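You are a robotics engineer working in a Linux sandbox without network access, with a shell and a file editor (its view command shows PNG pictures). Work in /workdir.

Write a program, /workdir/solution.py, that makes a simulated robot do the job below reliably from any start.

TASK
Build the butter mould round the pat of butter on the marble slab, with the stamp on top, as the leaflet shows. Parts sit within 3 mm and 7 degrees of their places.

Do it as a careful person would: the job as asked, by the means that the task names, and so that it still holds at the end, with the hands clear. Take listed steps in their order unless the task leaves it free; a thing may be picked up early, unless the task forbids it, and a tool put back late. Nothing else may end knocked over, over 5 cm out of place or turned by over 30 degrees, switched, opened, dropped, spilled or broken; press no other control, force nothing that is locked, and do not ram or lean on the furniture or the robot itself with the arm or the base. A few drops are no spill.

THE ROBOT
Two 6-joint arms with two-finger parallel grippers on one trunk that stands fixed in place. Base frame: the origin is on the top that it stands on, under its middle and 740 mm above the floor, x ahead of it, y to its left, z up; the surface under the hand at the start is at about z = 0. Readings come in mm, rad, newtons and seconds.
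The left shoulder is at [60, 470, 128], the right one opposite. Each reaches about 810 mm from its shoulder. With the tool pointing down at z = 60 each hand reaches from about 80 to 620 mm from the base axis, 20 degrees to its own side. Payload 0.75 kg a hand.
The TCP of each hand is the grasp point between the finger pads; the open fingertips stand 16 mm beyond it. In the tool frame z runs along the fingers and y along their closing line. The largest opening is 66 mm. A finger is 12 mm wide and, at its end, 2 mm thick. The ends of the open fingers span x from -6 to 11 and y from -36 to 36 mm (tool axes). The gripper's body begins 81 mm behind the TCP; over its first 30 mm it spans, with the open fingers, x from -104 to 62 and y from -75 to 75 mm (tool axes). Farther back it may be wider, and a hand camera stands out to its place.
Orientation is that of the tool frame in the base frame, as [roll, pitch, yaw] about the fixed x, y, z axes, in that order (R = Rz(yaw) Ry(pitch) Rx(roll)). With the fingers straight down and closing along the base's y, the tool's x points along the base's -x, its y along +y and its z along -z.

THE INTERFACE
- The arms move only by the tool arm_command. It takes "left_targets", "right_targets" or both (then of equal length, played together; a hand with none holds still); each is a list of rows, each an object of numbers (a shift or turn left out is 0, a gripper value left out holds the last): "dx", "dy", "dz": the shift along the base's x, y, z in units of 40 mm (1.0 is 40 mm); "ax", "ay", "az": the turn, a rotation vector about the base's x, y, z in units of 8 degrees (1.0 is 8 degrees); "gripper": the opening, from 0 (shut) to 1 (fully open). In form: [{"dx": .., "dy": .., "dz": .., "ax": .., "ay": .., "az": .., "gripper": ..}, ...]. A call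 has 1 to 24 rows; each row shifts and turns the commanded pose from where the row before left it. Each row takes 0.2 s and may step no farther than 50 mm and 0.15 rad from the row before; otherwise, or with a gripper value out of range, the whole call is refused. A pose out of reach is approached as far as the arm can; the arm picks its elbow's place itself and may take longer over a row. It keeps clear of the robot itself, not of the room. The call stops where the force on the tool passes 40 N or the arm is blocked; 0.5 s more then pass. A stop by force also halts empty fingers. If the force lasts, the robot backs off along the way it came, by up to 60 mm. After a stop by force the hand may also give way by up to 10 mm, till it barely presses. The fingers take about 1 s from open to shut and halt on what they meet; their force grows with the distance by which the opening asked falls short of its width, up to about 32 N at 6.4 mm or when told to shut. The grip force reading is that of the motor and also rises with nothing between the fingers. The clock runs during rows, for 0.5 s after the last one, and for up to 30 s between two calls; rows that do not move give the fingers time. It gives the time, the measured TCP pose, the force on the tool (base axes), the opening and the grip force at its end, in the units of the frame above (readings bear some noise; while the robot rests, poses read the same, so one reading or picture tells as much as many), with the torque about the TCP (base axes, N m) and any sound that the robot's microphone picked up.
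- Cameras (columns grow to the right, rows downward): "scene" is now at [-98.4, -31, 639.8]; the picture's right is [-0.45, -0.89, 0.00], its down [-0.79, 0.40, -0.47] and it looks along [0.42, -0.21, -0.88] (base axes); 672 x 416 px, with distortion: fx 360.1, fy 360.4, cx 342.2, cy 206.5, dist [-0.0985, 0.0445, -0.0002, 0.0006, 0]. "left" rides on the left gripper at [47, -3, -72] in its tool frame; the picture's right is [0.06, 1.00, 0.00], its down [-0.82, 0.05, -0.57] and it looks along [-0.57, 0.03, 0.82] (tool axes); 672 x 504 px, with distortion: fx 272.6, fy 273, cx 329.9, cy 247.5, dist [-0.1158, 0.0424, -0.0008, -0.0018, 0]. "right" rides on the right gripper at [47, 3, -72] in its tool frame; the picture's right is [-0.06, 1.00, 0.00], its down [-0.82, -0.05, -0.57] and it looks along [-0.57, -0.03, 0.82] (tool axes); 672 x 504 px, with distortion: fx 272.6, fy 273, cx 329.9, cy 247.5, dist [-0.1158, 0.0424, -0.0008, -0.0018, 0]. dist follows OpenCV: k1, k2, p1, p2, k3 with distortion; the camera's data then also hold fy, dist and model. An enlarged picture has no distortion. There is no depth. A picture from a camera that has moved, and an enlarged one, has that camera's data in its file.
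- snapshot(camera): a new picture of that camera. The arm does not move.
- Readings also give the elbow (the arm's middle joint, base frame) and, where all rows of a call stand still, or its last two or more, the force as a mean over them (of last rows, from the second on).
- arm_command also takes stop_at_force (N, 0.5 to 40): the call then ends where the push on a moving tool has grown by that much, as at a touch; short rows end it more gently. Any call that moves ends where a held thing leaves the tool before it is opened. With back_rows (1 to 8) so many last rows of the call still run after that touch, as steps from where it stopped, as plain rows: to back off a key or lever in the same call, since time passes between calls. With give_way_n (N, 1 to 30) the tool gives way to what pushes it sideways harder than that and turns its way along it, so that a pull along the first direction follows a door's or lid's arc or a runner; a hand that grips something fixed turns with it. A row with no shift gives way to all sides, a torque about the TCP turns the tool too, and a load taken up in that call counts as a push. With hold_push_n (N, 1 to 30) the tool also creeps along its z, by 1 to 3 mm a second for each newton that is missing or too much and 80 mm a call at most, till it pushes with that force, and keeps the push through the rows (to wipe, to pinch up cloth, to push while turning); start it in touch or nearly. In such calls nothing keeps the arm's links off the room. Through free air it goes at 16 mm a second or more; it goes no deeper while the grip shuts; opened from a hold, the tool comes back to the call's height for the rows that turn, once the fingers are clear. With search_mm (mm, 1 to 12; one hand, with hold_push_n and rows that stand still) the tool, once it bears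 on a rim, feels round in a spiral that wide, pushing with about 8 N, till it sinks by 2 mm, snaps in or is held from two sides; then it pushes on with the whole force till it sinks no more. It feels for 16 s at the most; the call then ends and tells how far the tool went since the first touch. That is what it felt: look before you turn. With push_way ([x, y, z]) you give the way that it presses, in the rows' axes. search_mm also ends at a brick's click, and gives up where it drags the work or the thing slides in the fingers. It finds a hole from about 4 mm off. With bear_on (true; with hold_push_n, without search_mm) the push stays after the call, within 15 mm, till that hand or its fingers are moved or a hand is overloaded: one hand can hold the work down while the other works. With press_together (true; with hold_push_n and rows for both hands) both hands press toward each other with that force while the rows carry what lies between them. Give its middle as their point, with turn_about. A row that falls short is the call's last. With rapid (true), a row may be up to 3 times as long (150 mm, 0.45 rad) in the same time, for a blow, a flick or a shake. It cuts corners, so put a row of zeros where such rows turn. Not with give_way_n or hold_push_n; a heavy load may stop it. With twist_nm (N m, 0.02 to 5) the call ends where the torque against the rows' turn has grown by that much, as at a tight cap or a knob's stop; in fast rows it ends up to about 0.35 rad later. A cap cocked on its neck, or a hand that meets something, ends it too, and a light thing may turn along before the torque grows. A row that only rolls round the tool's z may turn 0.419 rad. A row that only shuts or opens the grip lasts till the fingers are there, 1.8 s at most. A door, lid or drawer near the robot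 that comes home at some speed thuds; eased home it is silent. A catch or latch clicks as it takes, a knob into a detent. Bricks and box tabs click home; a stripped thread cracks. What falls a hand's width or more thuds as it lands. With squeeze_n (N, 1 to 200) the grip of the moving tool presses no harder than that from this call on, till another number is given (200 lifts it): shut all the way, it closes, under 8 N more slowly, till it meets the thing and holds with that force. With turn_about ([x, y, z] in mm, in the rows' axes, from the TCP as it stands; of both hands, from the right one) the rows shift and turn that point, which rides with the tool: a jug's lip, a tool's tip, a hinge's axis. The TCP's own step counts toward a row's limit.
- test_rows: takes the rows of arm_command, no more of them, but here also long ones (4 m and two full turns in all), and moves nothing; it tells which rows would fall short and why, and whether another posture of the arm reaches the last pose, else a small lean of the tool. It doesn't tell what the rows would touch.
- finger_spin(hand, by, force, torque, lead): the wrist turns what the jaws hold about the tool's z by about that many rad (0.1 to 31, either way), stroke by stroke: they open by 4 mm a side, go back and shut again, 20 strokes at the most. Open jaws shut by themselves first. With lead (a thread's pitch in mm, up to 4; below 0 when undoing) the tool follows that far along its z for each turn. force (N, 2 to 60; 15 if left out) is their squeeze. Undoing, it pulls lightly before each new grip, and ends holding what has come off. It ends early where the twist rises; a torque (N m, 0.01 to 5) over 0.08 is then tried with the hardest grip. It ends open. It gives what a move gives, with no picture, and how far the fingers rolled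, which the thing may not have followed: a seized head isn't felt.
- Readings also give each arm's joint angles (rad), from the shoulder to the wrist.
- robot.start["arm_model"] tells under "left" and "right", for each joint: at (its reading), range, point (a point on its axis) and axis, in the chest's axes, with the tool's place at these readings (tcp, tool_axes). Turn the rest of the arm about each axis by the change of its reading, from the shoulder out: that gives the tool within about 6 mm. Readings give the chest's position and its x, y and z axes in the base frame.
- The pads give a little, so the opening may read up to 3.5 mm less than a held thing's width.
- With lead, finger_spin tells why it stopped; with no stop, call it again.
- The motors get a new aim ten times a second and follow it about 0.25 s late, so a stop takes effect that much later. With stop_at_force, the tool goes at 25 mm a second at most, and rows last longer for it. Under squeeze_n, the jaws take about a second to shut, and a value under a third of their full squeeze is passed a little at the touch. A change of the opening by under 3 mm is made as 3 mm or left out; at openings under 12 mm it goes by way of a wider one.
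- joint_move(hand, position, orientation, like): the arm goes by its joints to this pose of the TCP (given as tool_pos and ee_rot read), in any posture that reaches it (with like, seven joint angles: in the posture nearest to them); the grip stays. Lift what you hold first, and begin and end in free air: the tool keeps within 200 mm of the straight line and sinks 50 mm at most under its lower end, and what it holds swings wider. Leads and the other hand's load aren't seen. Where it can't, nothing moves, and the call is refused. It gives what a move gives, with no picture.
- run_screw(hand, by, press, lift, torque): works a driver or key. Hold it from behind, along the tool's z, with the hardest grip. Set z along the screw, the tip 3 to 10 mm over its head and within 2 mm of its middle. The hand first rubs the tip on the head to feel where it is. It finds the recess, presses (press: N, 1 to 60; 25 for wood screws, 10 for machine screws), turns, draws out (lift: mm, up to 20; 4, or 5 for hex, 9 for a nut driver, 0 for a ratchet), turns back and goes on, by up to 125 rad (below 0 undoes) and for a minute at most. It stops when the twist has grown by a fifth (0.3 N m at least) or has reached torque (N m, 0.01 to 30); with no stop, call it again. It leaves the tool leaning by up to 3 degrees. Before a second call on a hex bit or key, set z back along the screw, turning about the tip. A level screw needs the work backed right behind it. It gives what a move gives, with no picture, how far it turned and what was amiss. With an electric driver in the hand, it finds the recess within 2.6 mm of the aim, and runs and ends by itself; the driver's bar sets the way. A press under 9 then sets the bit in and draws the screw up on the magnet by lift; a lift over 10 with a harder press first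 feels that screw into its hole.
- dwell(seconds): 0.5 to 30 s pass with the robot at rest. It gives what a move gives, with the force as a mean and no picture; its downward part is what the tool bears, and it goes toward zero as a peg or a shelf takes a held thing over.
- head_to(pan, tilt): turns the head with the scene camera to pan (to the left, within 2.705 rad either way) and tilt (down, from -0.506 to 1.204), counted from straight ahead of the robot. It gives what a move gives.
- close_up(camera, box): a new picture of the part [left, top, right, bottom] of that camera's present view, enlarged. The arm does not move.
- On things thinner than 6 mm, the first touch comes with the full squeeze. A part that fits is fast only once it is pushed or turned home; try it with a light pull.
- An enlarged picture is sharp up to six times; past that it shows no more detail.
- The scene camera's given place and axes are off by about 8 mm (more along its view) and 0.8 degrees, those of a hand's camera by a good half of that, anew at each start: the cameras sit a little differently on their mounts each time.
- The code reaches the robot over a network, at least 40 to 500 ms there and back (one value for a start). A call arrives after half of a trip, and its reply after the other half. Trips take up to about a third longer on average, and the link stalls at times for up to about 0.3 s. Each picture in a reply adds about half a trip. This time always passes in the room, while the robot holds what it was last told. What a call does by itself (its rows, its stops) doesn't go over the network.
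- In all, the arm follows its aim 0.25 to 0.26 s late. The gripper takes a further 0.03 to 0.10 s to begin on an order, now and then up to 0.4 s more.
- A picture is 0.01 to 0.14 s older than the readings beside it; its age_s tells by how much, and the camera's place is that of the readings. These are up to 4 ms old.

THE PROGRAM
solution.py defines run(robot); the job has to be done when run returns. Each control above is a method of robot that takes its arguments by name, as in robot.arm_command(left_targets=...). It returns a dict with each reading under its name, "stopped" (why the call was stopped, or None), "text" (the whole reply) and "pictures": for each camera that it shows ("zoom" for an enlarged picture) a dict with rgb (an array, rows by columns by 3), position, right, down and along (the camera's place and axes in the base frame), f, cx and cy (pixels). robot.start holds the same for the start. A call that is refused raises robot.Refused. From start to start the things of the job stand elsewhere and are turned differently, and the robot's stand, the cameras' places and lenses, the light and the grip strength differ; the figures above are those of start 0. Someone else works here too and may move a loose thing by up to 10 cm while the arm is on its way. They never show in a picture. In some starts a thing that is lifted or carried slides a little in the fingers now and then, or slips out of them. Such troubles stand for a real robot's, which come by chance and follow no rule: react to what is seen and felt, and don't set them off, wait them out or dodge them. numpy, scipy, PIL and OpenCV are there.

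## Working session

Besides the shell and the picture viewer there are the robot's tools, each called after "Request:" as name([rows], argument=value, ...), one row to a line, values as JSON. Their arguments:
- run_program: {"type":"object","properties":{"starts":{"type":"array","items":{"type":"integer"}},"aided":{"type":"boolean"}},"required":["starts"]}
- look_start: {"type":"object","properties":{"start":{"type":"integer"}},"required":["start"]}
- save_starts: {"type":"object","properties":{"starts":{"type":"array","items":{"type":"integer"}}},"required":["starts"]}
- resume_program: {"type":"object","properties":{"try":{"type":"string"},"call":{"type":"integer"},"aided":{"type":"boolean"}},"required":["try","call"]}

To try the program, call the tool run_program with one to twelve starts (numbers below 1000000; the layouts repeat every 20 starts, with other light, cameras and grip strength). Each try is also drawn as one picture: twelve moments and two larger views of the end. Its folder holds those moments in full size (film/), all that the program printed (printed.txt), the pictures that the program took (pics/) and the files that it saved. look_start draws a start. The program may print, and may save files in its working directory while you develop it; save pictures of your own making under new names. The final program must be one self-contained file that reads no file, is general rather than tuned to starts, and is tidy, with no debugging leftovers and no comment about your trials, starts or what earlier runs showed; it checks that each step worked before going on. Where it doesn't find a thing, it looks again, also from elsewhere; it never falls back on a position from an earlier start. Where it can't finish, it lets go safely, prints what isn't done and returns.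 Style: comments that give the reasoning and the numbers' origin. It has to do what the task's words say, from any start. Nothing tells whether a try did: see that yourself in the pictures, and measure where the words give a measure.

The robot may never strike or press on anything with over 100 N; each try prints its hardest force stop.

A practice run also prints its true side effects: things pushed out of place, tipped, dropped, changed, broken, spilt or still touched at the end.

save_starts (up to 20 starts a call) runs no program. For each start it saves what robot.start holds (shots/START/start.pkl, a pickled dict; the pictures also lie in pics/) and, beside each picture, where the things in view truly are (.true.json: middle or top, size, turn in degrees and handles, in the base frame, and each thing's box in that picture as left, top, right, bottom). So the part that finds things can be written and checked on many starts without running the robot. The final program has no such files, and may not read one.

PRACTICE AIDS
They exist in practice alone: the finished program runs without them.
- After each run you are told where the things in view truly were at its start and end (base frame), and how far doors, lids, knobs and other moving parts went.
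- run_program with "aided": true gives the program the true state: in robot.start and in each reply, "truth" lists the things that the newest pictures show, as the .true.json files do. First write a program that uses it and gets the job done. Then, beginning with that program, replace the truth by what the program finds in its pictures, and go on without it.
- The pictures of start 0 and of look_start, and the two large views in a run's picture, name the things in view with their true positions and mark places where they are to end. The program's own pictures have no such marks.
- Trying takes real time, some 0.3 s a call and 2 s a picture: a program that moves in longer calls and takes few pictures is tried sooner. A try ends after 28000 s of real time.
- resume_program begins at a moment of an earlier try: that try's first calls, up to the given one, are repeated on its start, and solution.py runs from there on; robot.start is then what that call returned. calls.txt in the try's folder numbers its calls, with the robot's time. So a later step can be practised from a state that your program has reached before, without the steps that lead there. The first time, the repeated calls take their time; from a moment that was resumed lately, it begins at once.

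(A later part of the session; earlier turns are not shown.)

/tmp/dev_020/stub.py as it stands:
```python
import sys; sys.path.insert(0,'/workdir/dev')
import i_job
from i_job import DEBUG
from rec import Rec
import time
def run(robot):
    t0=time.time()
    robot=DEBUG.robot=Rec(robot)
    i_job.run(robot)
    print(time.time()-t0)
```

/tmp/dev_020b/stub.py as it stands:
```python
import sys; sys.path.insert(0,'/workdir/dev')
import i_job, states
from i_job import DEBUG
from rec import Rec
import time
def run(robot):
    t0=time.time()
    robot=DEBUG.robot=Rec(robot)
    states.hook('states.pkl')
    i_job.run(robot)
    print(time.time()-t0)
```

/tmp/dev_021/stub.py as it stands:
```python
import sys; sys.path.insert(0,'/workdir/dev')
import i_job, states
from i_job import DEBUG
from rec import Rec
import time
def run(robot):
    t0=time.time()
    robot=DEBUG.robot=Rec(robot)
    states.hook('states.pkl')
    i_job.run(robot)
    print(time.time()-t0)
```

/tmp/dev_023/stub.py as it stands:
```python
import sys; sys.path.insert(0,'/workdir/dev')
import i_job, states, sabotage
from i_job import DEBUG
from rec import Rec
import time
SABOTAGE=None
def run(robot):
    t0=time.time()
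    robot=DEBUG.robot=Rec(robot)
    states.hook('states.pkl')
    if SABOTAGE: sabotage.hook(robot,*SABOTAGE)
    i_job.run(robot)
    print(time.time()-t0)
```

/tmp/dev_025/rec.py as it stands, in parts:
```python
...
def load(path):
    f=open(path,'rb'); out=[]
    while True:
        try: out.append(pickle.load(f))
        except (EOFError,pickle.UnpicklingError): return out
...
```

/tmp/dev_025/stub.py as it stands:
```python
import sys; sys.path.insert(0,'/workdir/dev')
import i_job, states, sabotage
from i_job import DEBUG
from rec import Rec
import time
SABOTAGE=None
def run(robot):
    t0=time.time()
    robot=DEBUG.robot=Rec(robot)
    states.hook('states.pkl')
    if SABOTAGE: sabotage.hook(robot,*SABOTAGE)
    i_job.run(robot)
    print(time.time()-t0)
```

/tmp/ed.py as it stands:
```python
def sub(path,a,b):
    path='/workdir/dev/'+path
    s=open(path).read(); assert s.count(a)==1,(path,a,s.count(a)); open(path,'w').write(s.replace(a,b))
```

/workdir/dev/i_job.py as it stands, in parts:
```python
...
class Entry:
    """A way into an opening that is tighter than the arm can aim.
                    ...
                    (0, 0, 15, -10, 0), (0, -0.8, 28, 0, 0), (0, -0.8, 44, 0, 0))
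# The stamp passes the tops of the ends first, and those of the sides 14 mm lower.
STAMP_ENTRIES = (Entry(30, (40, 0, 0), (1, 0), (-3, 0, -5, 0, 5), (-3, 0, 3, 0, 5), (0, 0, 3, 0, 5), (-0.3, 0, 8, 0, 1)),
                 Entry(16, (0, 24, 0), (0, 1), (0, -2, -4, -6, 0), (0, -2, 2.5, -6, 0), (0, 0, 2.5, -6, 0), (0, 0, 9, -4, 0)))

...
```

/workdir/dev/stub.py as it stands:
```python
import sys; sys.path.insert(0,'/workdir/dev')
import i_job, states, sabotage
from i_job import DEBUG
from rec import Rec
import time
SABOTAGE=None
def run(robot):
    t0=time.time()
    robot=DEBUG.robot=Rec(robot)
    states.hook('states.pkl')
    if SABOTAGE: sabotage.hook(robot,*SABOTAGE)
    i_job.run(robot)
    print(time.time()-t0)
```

```bash
cd /workdir; sed -n 1,12p dev/e_find.py; python3 - <<'E'
import sys; sys.path.insert(0,'/tmp')
from ed import sub
sub('i_job.py','''STAMP_ENTRIES = (Entry(30, (40, 0, 0), (1, 0), (-3, 0, -5, 0, 5), (-3, 0, 3, 0, 5), (0, 0, 3, 0, 5), (-0.3, 0, 8, 0, 1)),
                 Entry(16, (0, 24, 0), (0, 1), (0, -2, -4, -6, 0), (0, -2, 2.5, -6, 0), (0, 0, 2.5, -6, 0), (0, 0, 9, -4, 0)))''',
'''STAMP_ENTRIES = (Entry(30, (40, 0, 0), (1, 0), (-3, 0, -5, 0, 7), (-3, 0, 4.7, 0, 7), (0, 0, 4.7, 0, 7), (-0.3, 0, 8.5, 0, 1)),
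                 Entry(16, (0, 24, 0), (0, 1), (0, -2, -4, -9, 0), (0, -2, 4.2, -9, 0), (0, 0, 4.2, -9, 0), (0, 0, 10, -4, 0)))''')
sub('i_job.py','''# The stamp passes the tops of the ends first, and those of the sides 14 mm lower.''',
'''# The stamp passes the tops of the ends first, and those of the sides 14 mm lower.  Each tilt lifts its far edge
# about twice as high as the near one dips, so that 3 mm of error in its height do no harm either way.''')
E
python3 /tmp/t5.py > /tmp/t5_after.txt 2>&1; diff <(cut -c1-200 /tmp/t5_before.txt | sed 's/ [0-9.]*$//') <(cut -c1-200 /tmp/t5_after.txt | sed 's/ [0-9.]*$//')
```

```text
from d_kin import *
# ======================================================================
# Finding things in a whole picture
# ======================================================================
BLUE, PALE, DARK, BROWN, YELLOW = range(5)
FAMILY = np.array([BLUE, PALE, DARK, BROWN, BROWN, YELLOW, DARK, DARK, PALE, PALE])     # of each material
WORK_AREA = np.array([(-120, -480), (600, 480)])        # x and y, from and to: where the hands can work


def in_work_area(points):
    return np.all((points[..., :2] > WORK_AREA[0]) & (points[..., :2] < WORK_AREA[1]), -1)
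```

```bash
cd /workdir; grep -n "WORK_AREA\|in_work_area" dev/*.py; python3 - <<'E'
import json,glob
lo={}
for f in glob.glob('/workdir/shots/*/pics/000_scene.true.json'):
    j=json.load(open(f))
    for t in (j if isinstance(j,list) else j['things']):
        lo.setdefault(t['name'],[]).append(t['centre'][:2])
import numpy as np
for k,v in lo.items(): print(k,np.min(v,0),np.max(v,0))
E
```

```text
dev/e_find.py:7:WORK_AREA = np.array([(-120, -480), (600, 480)])        # x and y, from and to: where the hands can work
dev/e_find.py:10:def in_work_area(points):
dev/e_find.py:11:    return np.all((points[..., :2] > WORK_AREA[0]) & (points[..., :2] < WORK_AREA[1]), -1)
dev/e_find.py:60:        if in_work_area(there):
dev/e_find.py:71:    spots = np.array(list(itertools.product(*(np.arange(a, b, 70) for a, b in WORK_AREA.T))), float)
dev/e_find.py:99:    counts = (FAMILY[colour] != family) & ~np.isin(colour, (PAPER, ROBOT)) & in_work_area(met)
grooved marble slab [ 159. -100.] [394.  62.]
long mould side [ 163. -339.] [458. -87.]
short mould end [24. 26.] [300. 283.]
pat of butter [248.  97.] [446. 256.]
butter stamp [  30. -293.] [391.  52.]
long slotted block [ 189. -327.] [ 432. -101.]
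butter dish [248.  97.] [446. 256.]
leaflet [ 467. -184.] [638.  88.]
small slotted block [32. 52.] [294. 247.]
```

```bash
cd /workdir; sed -i 's/WORK_AREA = np.array(\[(-120, -480), (600, 480)\])  /WORK_AREA = np.array([(-90, -480), (600, 480)])   /' dev/e_find.py; cat dev/header.txt dev/build.py; cat dev/c_fit.py
```

```text
"""Build the butter mould round the pat on the marble slab, with the stamp on top.

The leaflet's order: the pat in the middle of the slab; the two long sides into the grooves, notches
inward; the two short ends down the notches; the stamp, knob up, onto the pat.

The arms' readings are millimetres and degrees off, and the parts fit within a millimetre, so the work is
done by sight: models of the things and of the fingers are fitted to the head's and the hand's pictures
together, and each move is measured again.  Whatever doesn't go as meant raises a Setback; the robot then
looks the table over and goes on from what it finds.  The sizes of the things were measured in pictures.
"""
"""Concatenate the modules into one file, without the development lines."""
import re,glob,sys,ast
out=open('/workdir/dev/header.txt').read()
for k,f in enumerate(sorted(glob.glob('/workdir/dev/[a-i]_*.py'))):
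    lines=[l for l in open(f).read().split('\n') if not re.match(r'from ([a-i]_\w+|devbug) import',l) and not l.strip().startswith('DEBUG.')]
    out+=('\n\n\n' if k else '')+'\n'.join(lines).strip('\n')
out+='\n'
assert 'DEBUG' not in out
ast.parse(out)
open(sys.argv[1] if len(sys.argv)>1 else '/workdir/final.py','w').write(out)
print(out.count('\n'),'lines; longest',max(map(len,out.split('\n'))))
from b_shapes import *
# ======================================================================
# Measuring poses: the edges of the shapes are fitted to the pictures
# ======================================================================


class Body:
    """Something rigid at the pose T.  With a parent it rides on that, at the pose 'mount' in it."""

    held = False
    table = None        # of a camera: the table's tint in its pictures

    def __init__(self, name, shape=None, T=None, parent=None, mount=None):
        self.name, self.shape, self.parent, self.mount = name, shape, parent, mount
        self.T = np.eye(4) if T is None else T

    @property
    def place(self):
        return self.T if self.parent is None else self.parent.place @ self.mount

    @property
    def root(self):
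        return self if self.parent is None else self.parent.root


class View:
    """One picture, and the body that stands for its camera (x right, y down, z along)."""

    def __init__(self, picture, camera):
        self.camera, self.table = camera, camera.table
        self.rgb = np.asarray(picture["rgb"], np.float32)
        self.focal = np.array([picture["f"], picture.get("fy", picture["f"])], float)
        self.centre = np.array([picture["cx"], picture["cy"]], float)
        self.dist = np.array(picture.get("dist", np.zeros(5)), float)

    def shrunk(self, step):
        """The same view with fewer pixels, by this factor each way."""
        h, w = (n // step for n in self.rgb.shape[:2])
        rgb = cv2.resize(self.rgb[:h * step, :w * step], (w, h), interpolation=cv2.INTER_AREA)
        (f, fy), (cx, cy) = self.focal / step, (self.centre + 0.5) / step - 0.5
        return View(dict(rgb=rgb, f=f, fy=fy, cx=cx, cy=cy, dist=self.dist), self.camera)

    def project(self, points):
        p = apply(inv(self.camera.place), points)
        xy = p[..., :2] / np.maximum(p[..., 2:], 1.0)
        x, y = np.clip(xy[..., 0], -3, 3), np.clip(xy[..., 1], -3, 3)
        k1, k2, p1, p2, k3 = self.dist
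        r2 = x * x + y * y
        k = 1 + r2 * (k1 + r2 * (k2 + r2 * k3))
        bent = np.stack([x * k + 2 * p1 * x * y + p2 * (r2 + 2 * x * x),
                         y * k + p1 * (r2 + 2 * y * y) + 2 * p2 * x * y], -1)
        return bent * self.focal + self.centre

    def rays(self, pixels):
        K = np.array([[self.focal[0], 0, self.centre[0]], [0, self.focal[1], self.centre[1]], [0, 0, 1]])
        xy = cv2.undistortPoints(np.asarray(pixels, float).reshape(-1, 1, 2), K, self.dist)[:, 0]
        return unit(np.c_[xy, np.ones(len(xy))] @ self.camera.place[:3, :3].T)

    def on_level(self, pixels, z):
        """Where the rays through these pixels meet the level z."""
        eye, d = self.camera.place[:3, 3], self.rays(pixels)
        return eye + d * ((z - eye[2]) / np.minimum(d[:, 2], -0.02))[:, None]

    def inside(self, pixels, margin=0):
        size = np.array(self.rgb.shape[1::-1]) - 1
        return np.all((pixels >= margin) & (pixels <= size - margin), -1)

    def colours(self, pixels):
        pixels = np.asarray(pixels, np.float32)
        return cv2.remap(self.rgb, pixels[..., 0], pixels[..., 1], cv2.INTER_LINEAR,
                         borderMode=cv2.BORDER_REPLICATE)


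def tint(rgb):
    """Two colour ratios and, with less weight because shade changes it, the brightness; all as logs."""
    v = np.log(np.maximum(rgb, 0) + 6.0)
    return np.stack([v[..., 0] - v[..., 1], v[..., 1] - v[..., 2], 0.3 * v[..., 1]], -1)


def table_tint(picture):
    """The tint of the table, which is the bluest large area."""
    tints = tint(cv2.GaussianBlur(np.float32(picture["rgb"]), (0, 0), 0.6))
    warmth = tints[..., 0] + tints[..., 1]
    return np.median(tints[warmth < np.percentile(warmth, 15)], 0)


def cast(eye, rays, bodies):
    """What each ray meets first: its distance, its colour, and which body (-1: the table)."""
    depth = np.where(rays[:, 2] < -1e-3, -eye[2] / np.minimum(rays[:, 2], -1e-3), 1e5)
    colour, who = np.full(len(rays), TABLE), np.full(len(rays), -1)
    for k, body in enumerate(bodies):
        shape, back = body.shape, inv(body.place)
        o, d = apply(back, eye), rays @ back[:3, :3].T
        near = np.flatnonzero(np.linalg.norm(np.cross(d, shape.middle - o), axis=1) < shape.radius)
        if not len(near):
            continue
        slope = d[near] @ shape.planes[:, :3].T
        slope[np.abs(slope) < 1e-9] = 1e-9
        t = -(shape.planes[:, :3] @ o + shape.planes[:, 3]) / slope
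        enter = np.maximum.reduceat(np.where(slope < 0, t, -1e9), shape.firsts, axis=1)
        leave = np.minimum.reduceat(np.where(slope > 0, t, 1e9), shape.firsts, axis=1)
        enter[(enter > leave) | (enter < 8)] = 1e9      # a camera doesn't see its own housing
        hit = enter.min(1) < depth[near]
        depth[near[hit]], who[near[hit]] = enter.min(1)[hit], k
        colour[near[hit]] = np.array([s.colour for s in shape.solids])[enter.argmin(1)[hit]]
    return depth, colour, who


def outline_points(shape, eye, which, along):
    """Where the edges 'which' appear from the eye (in the shape's frame), and their outward way."""
    E = shape.edges[which]
    a, b, n1, n2, radius = E[:, :3], E[:, 3:6], E[:, 6:9], E[:, 9:12], E[:, 12:13]
    core = a + (b - a) * along[:, None] - radius * (n1 + n2)
    way = unit(b - a)
    out = unit(np.cross(way, core - eye))
    marked = E[:, 13] > 0
    # Outward is away from the solid; on a marked edge it is where the second face looks.
    out *= np.sign(np.sum(out * np.where(marked[:, None], n2, n1 + n2), 1))[:, None]
    point = core + radius * out
    faces = (np.sum(n1 * (eye - point), 1) > 0).astype(int) + (np.sum(n2 * (eye - point), 1) > 0)
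    return point, way, out, marked | (faces == 1)


def expected_edges(view, body, bodies, spacing=7.0):
    """Points on the body's edges that should show in this view, and the change of tint across each."""
    shape, T, eye = body.shape, body.place, view.camera.place[:3, 3]
    which, along = [], []
    for k, e in enumerate(shape.edges):
        marks = np.linspace(0, 1, 17)
        px = view.project(apply(T, e[:3] + np.outer(marks, e[3:6] - e[:3])))
        run = np.r_[0, np.cumsum(np.minimum(np.linalg.norm(np.diff(px, axis=0), axis=1), 80))]
        n = int(np.clip(run[-1] / spacing, 2, 60))
        along.append(np.interp((np.arange(n) + 0.5) / n * run[-1], run, marks))
        which.append(np.full(n, k))
    if not which:
        return None
    which, along = np.concatenate(which), np.concatenate(along)
    local, way, out, shows = outline_points(shape, apply(inv(T), eye), which, along)
    point, way, out = apply(T, local), way @ T[:3, :3].T, out @ T[:3, :3].T
    px = view.project(point)
    ahead = (point - eye) @ view.camera.place[:3, 2]
    keep = shows & view.inside(px, 5) & (ahead > 15)
    keep &= np.abs(np.sum(way * unit(point - eye), 1)) < 0.96       # not seen end-on
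    if not keep.any():
        return None
    which, local, point, way, out, px, ahead = (v[keep] for v in (which, local, point, way, out, px, ahead))
    # One ray just inside the edge and one just outside tell what hides it and what lies behind it.
    mm_per_px = ahead / view.focal[0]
    reach = (0.45 * shape.edges[which, 12] + np.maximum(0.6, 2 * mm_per_px))[:, None]
    depth, colour, who = (v.reshape(2, -1) for v in cast(
        eye, unit(np.vstack([point - reach * out, point + reach * out]) - eye), bodies))
    own = np.linalg.norm(point - eye, axis=1)
    change = TINTS[colour[1]] - TINTS[colour[0]]
    if shape.colour == ROBOT:       # a finger is darker than whatever lies behind it, of whatever colour
        change[:, :2] = 0
    keep = (who[0] == bodies.index(body)) & (colour[0] == shape.colour) & (depth[1] > own - 3 - 2 * reach[:, 0])
    # In the mould the boards' edges would pass for those of the stamp's plate.  There only its knob tells,
    # which shows faintly even against the plate and against boards in shade.
    knob = (shape.colour == STAMP) & (local[:, 2] > 20)
    faint = knob & np.isin(colour[1], (STAMP, WOOD)) & (depth[1] > own + 10)
    keep &= knob | (shape.colour != STAMP) | ~np.isin(colour[1], (WOOD, BUTTER))
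    keep &= (faint | (np.linalg.norm(change, axis=1) > 0.13)) & ((colour[1] != ROBOT) | (shape.colour == ROBOT))
    if not keep.any():
        return None
    tangent = unit(view.project(point + 0.3 * way) - px)
    normal = tangent[:, ::-1] * (1, -1)
    normal *= np.sign(np.sum(normal * (view.project(point + 0.3 * out) - px), 1))[:, None]
    crack = (colour[1] != TABLE) & (shape.colour == WOOD)      # may border on a dark gap in the mould
    found = dict(which=which, local=local, px=px, normal=normal, change=change, crack=crack, faint=faint,
                 warm=np.isin(colour[0], (WOOD, STAMP, BUTTER)), scale=mm_per_px)
    return {name: v[keep] for name, v in found.items()}


def find_edges(view, marks, reach):
    """Look across each expected edge, up to reach px, for the expected change of tint.

    Gives how far off it lies (px, outward) and whether there is one.
    """
    n, margin = len(marks["px"]), 6
    steps = np.arange(-int(reach.max()) - margin, int(reach.max()) + margin + 1)
    line = marks["px"][:, None] + steps[None, :, None] * marks["normal"][:, None]
    tangent = marks["normal"][:, None, ::-1] * (1, -1)
    profile = sum(view.colours(line + s * tangent) for s in (-2.4, -1.2, 0, 1.2, 2.4)) / 5
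    slope = np.linalg.norm(gaussian_filter1d(profile, 0.9, axis=1, order=1), axis=2)
    tints = tint(gaussian_filter1d(profile, 0.7, axis=1)) - view.table
    change = np.roll(tints, -3, 1) - np.roll(tints, 3, 1)
    faint = marks["faint"][:, None] & (np.linalg.norm(change, axis=2) < 0.22)
    change[..., :2] *= marks["change"][:, :2].any()
    crack = marks["crack"][:, None] & (change[..., 2] < -0.22)
    # Where the two colours differ enough, the far side may also lie in shade, down to a third of its light.
    coloured = np.linalg.norm(marks["change"][:, :2], axis=1, keepdims=True) > 0.15
    change[..., 2] -= coloured * np.clip(change[..., 2] - marks["change"][:, 2:], -0.35, 0)
    size = np.linalg.norm(marks["change"], axis=1)[:, None] + 1e-6
    match = np.sum(change * marks["change"][:, None], 2) / size
    agree = match / np.maximum(np.linalg.norm(change, axis=2), 1e-6)
    peak = (slope >= np.roll(slope, 1, 1)) & (slope > np.roll(slope, -1, 1)) & (slope > 2.5)
    peak &= (np.abs(steps) <= reach[:, None]) & view.inside(line, 2)
    # The two colour ratios add up to more than 0.6 on wood and butter, and to less than 0.46 on marble.
    peak &= ~marks["warm"][:, None] | (np.roll(tints, 3, 1)[..., :2].sum(2) > 0.52)
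    likeness = np.where((match > 0.35 * size) & (agree > 0.6), np.minimum(match / size, 1.2) * agree ** 2, 0)
    score = peak * np.maximum(likeness, 0.4 * (crack | faint)) * np.sqrt(slope) * np.exp(-0.5 * (steps / reach[:, None]) ** 2)
    at = np.clip(score.argmax(1), 1, len(steps) - 2)
    before, top, after = (slope[np.arange(n), at + k] for k in (-1, 0, 1))
    fine = 0.5 * (before - after) / np.minimum(before - 2 * top + after, -1e-6)
    return steps[at] + np.clip(fine, -0.5, 0.5), score.max(1) > 0


class Tie:
    """What is known beforehand: 'body' lies at T (in 'base', if given), give or take shift and turn.

    The leeway counts along the axes of the frame 'about' of the body (its own if left out).
    """

    def __init__(self, body, T, shift, turn, base=None, about=None):
        self.body, self.T, self.base = body, T.copy(), base
        self.about = np.eye(4) if about is None else about
        self.leeway = np.r_[np.ones(3) * shift, np.ones(3) * turn * DEG]

    def error(self):
        wanted = self.T if self.base is None else self.base.place @ self.T
        return offset(wanted @ self.about, self.body.place @ self.about) / self.leeway


def twist_map(T):
    """How a small step of a frame (in its own axes) shows in the frame that lies at T in it."""
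    R, t = T[:3, :3].T, T[:3, 3]
    return np.block([[R, R @ np.cross(np.eye(3), t).T], [np.zeros((3, 3)), R]])


class Fit:
    """Least squares over the poses of all tied bodies, from the edges of 'targets' in the views."""

    EDGE_MM, EDGE_PX = 0.08, 0.3        # scatter of one edge point: the shape's, and the picture's

    def __init__(self, views, targets, bodies, ties):
        self.views, self.targets, self.bodies, self.ties = views, targets, bodies, ties
        self.free = list(dict.fromkeys(t.body for t in ties))
        self.size = 6 * len(self.free)
        self.seen = []

    def columns(self, body):
        k = self.free.index(body)
        return slice(6 * k, 6 * k + 6)

    def tie_terms(self):
        H, g = np.zeros((self.size, self.size)), np.zeros(self.size)
        for tie in self.ties:
            J = np.zeros((6, self.size))
            J[:, self.columns(tie.body)] = twist_map(tie.about)
            if tie.base is not None and tie.base.root in self.free:
                root = tie.base.root
                J[:, self.columns(root)] -= twist_map(inv(root.T) @ tie.body.T @ tie.about)
            J /= tie.leeway[:, None]
            H += J.T @ J
            g -= J.T @ tie.error()
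        return H, g

    def edge_terms(self, view, body, marks):
        """How far each expected edge point now lies from where it was expected, and its derivatives."""
        point = apply(body.place, marks["local"])
        px = view.project(point)
        grad = np.stack([np.sum((view.project(point + 0.05 * e) - px) * marks["normal"], 1) / 0.05
                         for e in np.eye(3)], 1)
        J = np.zeros((len(px), self.size))
        for root, sign in ((body.root, 1), (view.camera.root, -1)):
            if root in self.free:
                local = grad @ root.T[:3, :3]
                J[:, self.columns(root)] += sign * np.c_[local, np.cross(apply(inv(root.T), point), local)]
        return np.sum((px - marks["px"]) * marks["normal"], 1), J

    def solve(self, rounds=(60, 30, 14, 7, 4, 3)):
        """Each round looks for the edges anew, at most so many px away, and refits."""
        doubt = np.linalg.inv(self.tie_terms()[0])
        for limit in rounds:
            self.seen = []
            for view, body in itertools.product(self.views, self.targets):
                marks = expected_edges(view, body, self.bodies)
                if marks is not None:
                    J = self.edge_terms(view, body, marks)[1]
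                    spread = np.sqrt(np.maximum(np.sum(J @ doubt * J, 1), 0))
                    marks["reach"] = np.clip(2.5 * spread + 2, 3, limit)
                    marks["off"], marks["found"] = find_edges(view, marks, marks["reach"])
                    self.seen.append((view, body, marks))
            for strict in (0.6, 0.35, 0.2, 0.12):       # stray points count less and less
                H, g = self.tie_terms()
                for view, body, marks in self.seen:
                    moved, J = self.edge_terms(view, body, marks)
                    marks["left"] = marks["off"] - moved
                    sigma = np.hypot(self.EDGE_PX, self.EDGE_MM / marks["scale"])
                    width = np.maximum(1.5 * sigma, strict * marks["reach"])
                    # Points on one edge share their errors, so a long edge counts as about 8 points.
                    share = np.minimum(1, 8 / np.bincount(marks["which"])[marks["which"]])
                    w = share * marks["found"] / (1 + (marks["left"] / width) ** 2) ** 2 * (1.5 / width) ** 2
                    H += J.T * w @ J
                    g += J.T @ (w * marks["left"])
                step = np.linalg.solve(H, g)
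                for body in self.free:
                    d = step[self.columns(body)]
                    body.T = body.T @ pose(d[:3], d[3:])
        self.doubt = np.linalg.inv(H)
        return self

    def support(self, body, view=None, slack=0.35):
        """How many of the body's expected edge points lie within slack mm, and how many were expected."""
        good = total = 0
        for v, b, marks in self.seen:
            if b is body and view in (None, v):
                close = np.abs(marks["left"]) < np.maximum(1.2, slack / marks["scale"])
                good, total = good + np.sum(marks["found"] & close), total + len(close)
        return int(good), total

    def merit(self, body):
        good, total = self.support(body, None, 0.5)
        return good - 0.5 * (total - good)

    def shows(self, body, share=0.5, slack=0.5, view=None):
        good, total = self.support(body, view, slack)
        return good >= max(10, share * total)

    def misses(self, body, share=0.35, view=None):
        """The body should be well in view, but isn't where it was."""
        good, total = self.support(body, view, 0.7)
        return total >= 25 and good < share * total
```

```bash
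cd /workdir; cat dev/d_kin.py; sed -n 1,95p dev/e_find.py; cat /tmp/score.py
```

```text
from c_fit import *
# ======================================================================
# The arm's joints
# ======================================================================
ALONG_X = pose(turn=(0, -np.pi / 2, 0)) @ np.diag([-1.0, 1, -1, 1])     # the tool, stretched out along +x


def turn_about(axis, angle):
    c, s, T = np.cos(angle), np.sin(angle), np.eye(4)
    i, j = (axis + 1) % 3, (axis + 2) % 3
    T[i, i], T[i, j], T[j, i], T[j, j] = c, -s, s, c
    return T


class Joints:
    """Waist, upper arm (from upright), elbow (from straight), and the roll, pitch and roll of the wrist."""

    def __init__(self, model, chest):
        points = np.array(model["point"], float)
        self.shoulder = points[1] + chest
        self.upper = np.linalg.norm(points[3] - points[1])
        self.fore = np.linalg.norm(points[5] - points[3])
        self.hand = np.linalg.norm(np.array(model["tcp"]) - points[5])

    def frames(self, q):
        """The poses of the elbow, the wrist and the tool."""
        T = flat(*self.shoulder) @ turn_about(2, q[0]) @ turn_about(1, q[1] - np.pi / 2)
        elbow = T @ flat(self.upper, 0) @ turn_about(1, q[2])
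        wrist = elbow @ flat(self.fore, 0) @ turn_about(0, q[3]) @ turn_about(1, q[4]) @ turn_about(0, q[5])
        return elbow, wrist, wrist @ flat(self.hand, 0) @ ALONG_X

    def tool(self, q):
        return self.frames(q)[2]

    def solve(self, T):
        """The joint angles for a tool pose, elbow up; the elbow comes out straight if it is too far."""
        d = T[:3, 3] - self.hand * T[:3, 2] - self.shoulder
        far = np.linalg.norm(d)
        bend = min(1.0, (far ** 2 - self.upper ** 2 - self.fore ** 2) / (2 * self.upper * self.fore))
        waist, elbow = np.arctan2(d[1], d[0]), np.arccos(bend)
        upper = np.arccos(d[2] / far) - np.arctan2(self.fore * np.sin(elbow), self.upper + self.fore * bend)
        W = (turn_about(2, waist) @ turn_about(1, upper + elbow - np.pi / 2)).T @ T @ ALONG_X.T
        return np.array([waist, upper, elbow, np.arctan2(W[1, 0], -W[2, 0]), np.arccos(np.clip(W[0, 0], -1, 1)),
                         np.arctan2(W[0, 1], W[0, 2])])
from d_kin import *
# ======================================================================
# Finding things in a whole picture
# ======================================================================
BLUE, PALE, DARK, BROWN, YELLOW = range(5)
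FAMILY = np.array([BLUE, PALE, DARK, BROWN, BROWN, YELLOW, DARK, DARK, PALE, PALE])     # of each material
WORK_AREA = np.array([(-90, -480), (600, 480)])         # x and y, from and to: where the hands can work


def in_work_area(points):
    return np.all((points[..., :2] > WORK_AREA[0]) & (points[..., :2] < WORK_AREA[1]), -1)


def colour_families(view):
    """One mask for each family of colours."""
    tints = tint(cv2.GaussianBlur(view.rgb, (0, 0), 0.6)) - view.table
    shades = np.vstack([TINTS, (0.0, 0.0, -0.13), (0.46, 0.55, -0.25)])       # and table and wood in shadow
    family = np.r_[FAMILY, BLUE, BROWN][np.linalg.norm(tints[:, :, None] - shades, axis=3).argmin(2)]
    return [(family == k).astype(np.float32) for k in range(5)]


def pattern(view, pieces, T):
    """The picture that a group of (shape, pose) pieces at T would make: its corner, and its families."""
    eye = view.camera.place[:3, 3]
    order = sorted(pieces[1:], key=lambda p: -np.linalg.norm(apply(T @ p[1], p[0].middle) - eye))
    hulls = [(view.project(apply(T @ at, s.corners)), FAMILY[s.colour])
             for shape, at in pieces[:1] + order for s in shape.solids]
    everything = np.vstack([h for h, _ in hulls])
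    corner = np.floor(everything.min(0)).astype(int) - 5
    canvas = np.full((np.ceil(everything.max(0)).astype(int) + 6 - corner)[::-1], 255, np.uint8)
    for points, family in hulls:
        hull = cv2.convexHull(np.round((points - corner - 0.5) * 16).astype(np.int32))
        cv2.fillConvexPoly(canvas, hull, int(family), cv2.LINE_8, 4)
    return corner, canvas


def match_around(view, masks, pieces, family, spot, yaws, radius):
    """The best (score, pose) for each yaw within radius px of a spot on the table; 1 is a perfect match.

    Matching colours count for a pose, and the main family running on beyond the outline against it.
    """
    pad, out = 400, []
    centre = view.project([*spot, 0])
    for yaw in yaws:
        corner, canvas = pattern(view, pieces, flat(*spot, 0, yaw))
        ring = (cv2.dilate(np.uint8(canvas != 255), np.ones((7, 7))) > 0) & (canvas == 255)
        (x, y), (h, w) = corner + pad - radius, canvas.shape
        if min(x, y) < 0 or y + h + 2 * radius > masks[0].shape[0] or x + w + 2 * radius > masks[0].shape[1]:
            continue
        families, score = [k for k in np.unique(canvas) if k != 255], 0
        for k in families:
            weight = (canvas == k) / np.sum(canvas == k)
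            weight = weight * (1 if len(families) == 1 else 0.7 if k == family else 0.3 / (len(families) - 1))
            if k == family and BLUE not in families:
                weight = weight - 0.6 * ring / ring.sum()
            score = score + cv2.matchTemplate(masks[k][y:y + h + 2 * radius, x:x + w + 2 * radius],
                                              weight.astype(np.float32), cv2.TM_CCORR)
        _, best, _, at = cv2.minMaxLoc(score)
        there = view.on_level([centre + np.array(at) - radius], 0)[0]
        if in_work_area(there):
            out.append((best, flat(*there, yaw)))
    return out


def candidates(view, masks, pieces, family, yaws, keep=4):
    """The likeliest poses on the table of a group of pieces, best first, as (score, pose)."""
    area = min(np.sum(pattern(view, pieces, flat(300, 0, 0, yaw))[1] == family) for yaw in (0, np.pi / 2))
    # Seeds: a grid of spots round which there is enough of the right colour.
    window = int(1.5 * np.sqrt(area)) + 24
    amount = cv2.boxFilter(masks[family], -1, (window, window), normalize=False)
    spots = np.array(list(itertools.product(*(np.arange(a, b, 70) for a, b in WORK_AREA.T))), float)
    height = np.mean([apply(at, shape.middle)[2] for shape, at in pieces])
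    px = view.project(np.c_[spots, np.full(len(spots), height)])
    padded = [np.pad(m, 400) for m in masks]
    found = []
    for spot, p in zip(spots, px):
        if view.inside(p) and amount[int(p[1]), int(p[0])] > 0.25 * area:
            radius = int(42 * view.focal[0] / np.linalg.norm(np.r_[spot, 0] - view.camera.place[:3, 3]))
            found += sorted(match_around(view, padded, pieces, family, spot, yaws, radius), key=lambda c: -c[0])[:2]
    best = []
    for _, T in sorted(found, key=lambda c: -c[0]):
        if len(best) < keep and all(np.linalg.norm(offset(T, other) * (1, 1, 1, 0, 0, 60)) > 30 for _, other in best):
            finer = yaw_of(T) + np.arange(-8, 9, 2) * DEG
            best.append(max(match_around(view, padded, pieces, family, T[:2, 3], finer, 8) or [(0, T)],
                            key=lambda c: c[0]))
    return sorted(best, key=lambda c: -c[0])


def unexplained(view, family, bodies):
    """For each pixel, how it speaks for a missing part of this colour being there.

    It is 1 where the colour shows and no known thing accounts for it, and -1 where it doesn't show;
    less than that where a tall thing might hide the part.
    """
    h, w = view.rgb.shape[:2]
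"""last true pose of each part against its place; and the troubles in the log"""
import sys,re,glob; sys.path.insert(0,'/workdir/dev')
from a_geom import *
from rec import load
NOM={'butter':(0,0,42),'stamp':(0,0,88),'side+':(0,30.5,45),'side-':(0,-30.5,45),'end+':(45,0,57),'end-':(-45,0,57)}
for d in sorted(glob.glob(f'/workdir/runs/{sys.argv[1]}_*')):
    L=load(d+'/rec.pkl'); S=None; last={}
    for i,(n,k,r) in enumerate(L):
        tr=r.get('truth') or []
        for t in tr:
            if 'slab' in t['name']: S=flat(*t['centre'][:2],0,t['yaw']*DEG); sy=t['yaw']
        for t in tr:
            if S is None or not any(w in t['name'] for w in ('mould','pat of','stamp')): continue
            p=apply(inv(S),t['centre'])
            if np.abs(p[:2]).max()>70: continue
            key=t['name'].split()[-1]+('' if 'butter' in t['name'] else '+-'[int(p[1 if 'side' in t['name'] else 0]<0)])
            last[key]=(np.linalg.norm(p-NOM[key]),abs((t['yaw']-sy+90)%180-90),t['tilt'])
    log=open(d+'/log.txt').read()
    print(d.split('/')[-1],len(L),' '.join(f'{k}:{last[k][0]:.1f}/{max(last[k][1:]):.0f}' if k in last else k+':-' for k in NOM),'again',log.count('AGAIN'),'absent',log.count('ABSENT'),'setb',log.count('SETBACK'))
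```

```bash
cd /workdir; cp dev/stub.py solution.py; cp -r dev /tmp/dev_026
```

```text
(no output)
```

Request:
run_program(starts=[56,57,58,59,23,24,25,26], aided=true)

```text
start 56: the program ran to its end; ended at 746 s after 436 calls; force stops 0; side effects: none; picture: runs/026_start56/film.png
truly, at the start (base frame, mm): grooved marble slab middle [338.0, 52.0, 12.0], turned -100.0 degrees; long mould side middle [372.0, -147.0, 39.0], turned -88.0 degrees; short mould end middle [162.0, 174.0, 41.0], turned -68.0 degrees; long mould side middle [428.0, -145.0, 39.0], turned -88.0 degrees; short mould end middle [182.0, 124.0, 41.0], turned -68.0 degrees; pat of butter middle [389.0, 256.0, 22.0], turned -88.0 degrees; butter stamp middle [154.0, -110.0, 28.0], turned 90.0 degrees; butter dish middle [389.0, 256.0, 6.0], turned -92.0 degrees; long slotted block middle [400.0, -146.0, 10.0], turned -88.0 degrees; leaflet middle [590.0, 12.0, 133.0], turned -94.0 degrees; small slotted block middle [172.0, 149.0, 10.0], turned -68.0 degrees
truly, at the end (base frame, mm): grooved marble slab middle [338.0, 52.0, 12.0], turned -100.0 degrees; long mould side middle [368.0, 47.0, 45.0], turned 80.0 degrees; short mould end middle [346.0, 96.0, 57.0], turned 80.0 degrees; long mould side middle [309.0, 57.0, 45.0], turned -100.0 degrees; short mould end middle [331.0, 8.0, 57.0], turned -100.0 degrees; pat of butter middle [339.0, 53.0, 42.0], turned -100.0 degrees; butter stamp middle [338.0, 51.0, 88.0], turned 80.0 degrees; butter dish middle [389.0, 256.0, 6.0], turned -92.0 degrees; long slotted block middle [399.0, -146.0, 10.0], turned -89.0 degrees; small slotted block middle [172.0, 150.0, 10.0], turned -68.0 degrees
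Looking again: the stamp has come down on something
Looking again: the stamp has come down on something
The mould is built.
1053.3016912937164

start 57: the program ran to its end; ended at 421 s after 335 calls; force stops 0; side effects: none; picture: runs/026_start57/film.png
truly, at the start (base frame, mm): grooved marble slab middle [261.0, -57.0, 12.0], turned -76.0 degrees; long mould side middle [355.0, -278.0, 39.0], turned -88.0 degrees; short mould end middle [236.0, 189.0, 41.0], turned -124.0 degrees; long mould side middle [411.0, -276.0, 39.0], turned -88.0 degrees; short mould end middle [206.0, 144.0, 41.0], turned -124.0 degrees; pat of butter middle [392.0, 168.0, 22.0], turned -94.0 degrees; butter stamp middle [87.0, -204.0, 28.0], turned -13.0 degrees; long slotted block middle [383.0, -277.0, 10.0], turned -88.0 degrees; leaflet middle [577.0, -94.0, 133.0], turned -86.0 degrees; butter dish middle [392.0, 168.0, 6.0], turned -98.0 degrees; small slotted block middle [221.0, 167.0, 10.0], turned -124.0 degrees
truly, at the end (base frame, mm): grooved marble slab middle [261.0, -57.0, 12.0], turned -76.0 degrees; long mould side middle [231.0, -66.0, 45.0], turned -76.0 degrees; short mould end middle [272.0, -101.0, 57.0], turned 104.0 degrees; long mould side middle [291.0, -51.0, 45.0], turned 104.0 degrees; short mould end middle [250.0, -14.0, 57.0], turned -76.0 degrees; butter stamp middle [260.0, -57.0, 88.0], turned 104.0 degrees; long slotted block middle [382.0, -277.0, 10.0], turned -89.0 degrees; small slotted block middle [221.0, 167.0, 10.0], turned -124.0 degrees; butter dish middle [392.0, 168.0, 6.0], turned -98.0 degrees; leaflet middle [577.0, -94.0, 133.0], turned -86.0 degrees
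The mould is built.
647.9892907142639

start 58: the program ran to its end; ended at 386 s after 313 calls; force stops 0; side effects: none; picture: runs/026_start58/film.png
truly, at the start (base frame, mm): grooved marble slab middle [162.0, 50.0, 12.0], turned -93.0 degrees; long mould side middle [163.0, -142.0, 39.0], turned -112.0 degrees; short mould end middle [51.0, 283.0, 41.0], turned -64.0 degrees; long mould side middle [215.0, -162.0, 39.0], turned -112.0 degrees; short mould end middle [74.0, 234.0, 41.0], turned -64.0 degrees; pat of butter middle [252.0, 226.0, 22.0], turned -88.0 degrees; butter stamp middle [296.0, 52.0, 28.0], turned -47.0 degrees; butter dish middle [252.0, 226.0, 6.0], turned -92.0 degrees; small slotted block middle [62.0, 259.0, 10.0], turned -64.0 degrees; long slotted block middle [189.0, -152.0, 10.0], turned -112.0 degrees
truly, at the end (base frame, mm): grooved marble slab middle [162.0, 50.0, 12.0], turned -93.0 degrees; long mould side middle [192.0, 47.0, 45.0], turned 87.0 degrees; short mould end middle [164.0, 94.0, 57.0], turned 86.0 degrees; long mould side middle [131.0, 51.0, 45.0], turned -93.0 degrees; short mould end middle [158.0, 4.0, 57.0], turned 87.0 degrees; butter stamp middle [161.0, 49.0, 88.0], turned 87.0 degrees; butter dish middle [252.0, 226.0, 6.0], turned -92.0 degrees; small slotted block middle [62.0, 260.0, 10.0], turned -64.0 degrees; long slotted block middle [188.0, -151.0, 10.0], turned -112.0 degrees
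The mould is built.
622.6414608955383

start 59: the program ran to its end; ended at 395 s after 317 calls; force stops 0; side effects: none; picture: runs/026_start59/film.png
truly, at the start (base frame, mm): grooved marble slab middle [183.0, 43.0, 12.0], turned -108.0 degrees; long mould side middle [225.0, -161.0, 39.0], turned -90.0 degrees; short mould end middle [94.0, 270.0, 41.0], turned -59.0 degrees; long mould side middle [281.0, -161.0, 39.0], turned -90.0 degrees; short mould end middle [121.0, 224.0, 41.0], turned -59.0 degrees; pat of butter middle [373.0, 176.0, 22.0], turned -91.0 degrees; butter stamp middle [98.0, -237.0, 28.0], turned 121.0 degrees; butter dish middle [373.0, 176.0, 6.0], turned -95.0 degrees; small slotted block middle [107.0, 247.0, 10.0], turned -59.0 degrees; long slotted block middle [253.0, -161.0, 10.0], turned -90.0 degrees
truly, at the end (base frame, mm): grooved marble slab middle [183.0, 43.0, 12.0], turned -108.0 degrees; long mould side middle [154.0, 52.0, 45.0], turned -108.0 degrees; short mould end middle [170.0, 0.0, 57.0], turned 72.0 degrees; long mould side middle [212.0, 34.0, 45.0], turned 72.0 degrees; short mould end middle [196.0, 87.0, 57.0], turned 73.0 degrees; pat of butter middle [183.0, 43.0, 42.0], turned -108.0 degrees; butter stamp middle [183.0, 42.0, 88.0], turned -107.0 degrees; small slotted block middle [107.0, 249.0, 10.0], turned -59.0 degrees; butter dish middle [373.0, 176.0, 6.0], turned -95.0 degrees; long slotted block middle [253.0, -161.0, 10.0], turned -90.0 degrees; leaflet middle [546.0, 88.0, 133.0], turned -92.0 degrees
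The mould is built.
630.8976128101349

start 23: the program ran to its end; ended at 411 s after 292 calls; force stops 0; side effects: none; picture: runs/026_start23/film.png
truly, at the start (base frame, mm): grooved marble slab middle [219.0, 13.0, 12.0], turned -84.0 degrees; long mould side middle [354.0, -116.0, 39.0], turned -59.0 degrees; short mould end middle [177.0, 226.0, 41.0], turned -79.0 degrees; long mould side middle [402.0, -87.0, 39.0], turned -59.0 degrees; short mould end middle [187.0, 173.0, 41.0], turned -79.0 degrees; pat of butter middle [373.0, 209.0, 22.0], turned -106.0 degrees; butter stamp middle [155.0, -205.0, 28.0], turned 103.0 degrees; long slotted block middle [378.0, -101.0, 10.0], turned -59.0 degrees; leaflet middle [585.0, -36.0, 133.0], turned -98.0 degrees; butter dish middle [373.0, 209.0, 6.0], turned -110.0 degrees; small slotted block middle [182.0, 200.0, 10.0], turned -79.0 degrees
truly, at the end (base frame, mm): grooved marble slab middle [219.0, 13.0, 12.0], turned -84.0 degrees; long mould side middle [250.0, 16.0, 45.0], turned 96.0 degrees; short mould end middle [214.0, 58.0, 57.0], turned -85.0 degrees; long mould side middle [189.0, 10.0, 45.0], turned -84.0 degrees; short mould end middle [224.0, -32.0, 57.0], turned 95.0 degrees; pat of butter middle [219.0, 13.0, 42.0], turned -84.0 degrees; butter stamp middle [219.0, 13.0, 88.0], turned 95.0 degrees; butter dish middle [373.0, 209.0, 6.0], turned -110.0 degrees; small slotted block middle [181.0, 204.0, 10.0], turned -79.0 degrees; long slotted block middle [375.0, -103.0, 10.0], turned -59.0 degrees
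The mould is built.
614.7689580917358

start 24: the program ran to its end; ended at 464 s after 318 calls; force stops 0; side effects: none; picture: runs/026_start24/film.png
truly, at the start (base frame, mm): grooved marble slab middle [209.0, -59.0, 12.0], turned -31.0 degrees; long mould side middle [234.0, -259.0, 39.0], turned -94.0 degrees; short mould end middle [177.0, 193.0, 41.0], turned -78.0 degrees; long mould side middle [290.0, -263.0, 39.0], turned -94.0 degrees; short mould end middle [188.0, 141.0, 41.0], turned -78.0 degrees; pat of butter middle [297.0, 159.0, 22.0], turned -71.0 degrees; butter stamp middle [118.0, -232.0, 28.0], turned -32.0 degrees; long slotted block middle [262.0, -261.0, 10.0], turned -94.0 degrees; butter dish middle [297.0, 159.0, 6.0], turned -75.0 degrees; small slotted block middle [182.0, 167.0, 10.0], turned -78.0 degrees; leaflet middle [524.0, 18.0, 133.0], turned -99.0 degrees
truly, at the end (base frame, mm): grooved marble slab middle [209.0, -59.0, 12.0], turned -31.0 degrees; long mould side middle [225.0, -33.0, 45.0], turned 149.0 degrees; short mould end middle [248.0, -82.0, 57.0], turned 149.0 degrees; long mould side middle [194.0, -85.0, 45.0], turned -31.0 degrees; short mould end middle [171.0, -36.0, 57.0], turned -31.0 degrees; pat of butter middle [209.0, -60.0, 42.0], turned -31.0 degrees; butter stamp middle [210.0, -60.0, 88.0], turned -32.0 degrees; long slotted block middle [260.0, -261.0, 10.0], turned -94.0 degrees; butter dish middle [297.0, 159.0, 6.0], turned -75.0 degrees; small slotted block middle [182.0, 168.0, 10.0], turned -78.0 degrees
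The mould is built.
690.8716316223145

start 25: the program ran to its end; ended at 416 s after 304 calls; force stops 0; side effects: none; picture: runs/026_start25/film.png
truly, at the start (base frame, mm): grooved marble slab middle [159.0, 62.0, 12.0], turned -86.0 degrees; long mould side middle [201.0, -136.0, 39.0], turned -103.0 degrees; short mould end middle [36.0, 189.0, 41.0], turned -99.0 degrees; long mould side middle [256.0, -149.0, 39.0], turned -103.0 degrees; short mould end middle [28.0, 136.0, 41.0], turned -99.0 degrees; pat of butter middle [291.0, 240.0, 22.0], turned -85.0 degrees; butter stamp middle [46.0, -109.0, 28.0], turned -92.0 degrees; butter dish middle [291.0, 240.0, 6.0], turned -89.0 degrees; long slotted block middle [229.0, -142.0, 10.0], turned -103.0 degrees
truly, at the end (base frame, mm): grooved marble slab middle [159.0, 62.0, 12.0], turned -86.0 degrees; long mould side middle [128.0, 60.0, 45.0], turned -86.0 degrees; short mould end middle [162.0, 17.0, 57.0], turned -87.0 degrees; long mould side middle [189.0, 64.0, 45.0], turned 94.0 degrees; short mould end middle [155.0, 107.0, 57.0], turned -87.0 degrees; pat of butter middle [160.0, 62.0, 42.0], turned -86.0 degrees; butter stamp middle [158.0, 62.0, 88.0], turned -86.0 degrees; butter dish middle [291.0, 240.0, 6.0], turned -89.0 degrees; long slotted block middle [229.0, -142.0, 10.0], turned -103.0 degrees; small slotted block middle [32.0, 164.0, 10.0], turned -99.0 degrees
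The mould is built.
646.4389469623566

start 26: the program ran to its end; ended at 685 s after 410 calls; force stops 0; side effects: none; picture: runs/026_start26/film.png
truly, at the start (base frame, mm): grooved marble slab middle [207.0, -8.0, 12.0], turned -81.0 degrees; long mould side middle [245.0, -209.0, 39.0], turned -106.0 degrees; short mould end middle [41.0, 157.0, 41.0], turned -108.0 degrees; long mould side middle [298.0, -224.0, 39.0], turned -106.0 degrees; short mould end middle [24.0, 105.0, 41.0], turned -108.0 degrees; pat of butter middle [248.0, 203.0, 22.0], turned -104.0 degrees; butter stamp middle [30.0, -119.0, 28.0], turned 176.0 degrees; leaflet middle [467.0, -92.0, 133.0], turned -92.0 degrees; long slotted block middle [272.0, -217.0, 10.0], turned -106.0 degrees; butter dish middle [248.0, 203.0, 6.0], turned -108.0 degrees; small slotted block middle [32.0, 131.0, 10.0], turned -108.0 degrees
truly, at the end (base frame, mm): grooved marble slab middle [207.0, -8.0, 12.0], turned -81.0 degrees; long mould side middle [177.0, -13.0, 45.0], turned -80.0 degrees; short mould end middle [214.0, -52.0, 57.0], turned 101.0 degrees; long mould side middle [237.0, -2.0, 45.0], turned 100.0 degrees; short mould end middle [199.0, 37.0, 57.0], turned -79.0 degrees; pat of butter middle [207.0, -7.0, 42.0], turned -80.0 degrees; butter stamp middle [207.0, -7.0, 88.0], turned 99.0 degrees; long slotted block middle [271.0, -217.0, 10.0], turned -106.0 degrees; butter dish middle [248.0, 203.0, 6.0], turned -108.0 degrees; leaflet middle [467.0, -92.0, 133.0], turned -92.0 degrees; small slotted block middle [34.0, 135.0, 10.0], turned -108.0 degrees
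Looking again: not seen where expected: stamp
Looking again: not seen where expected: stamp
The mould is built.
995.4852483272552
```

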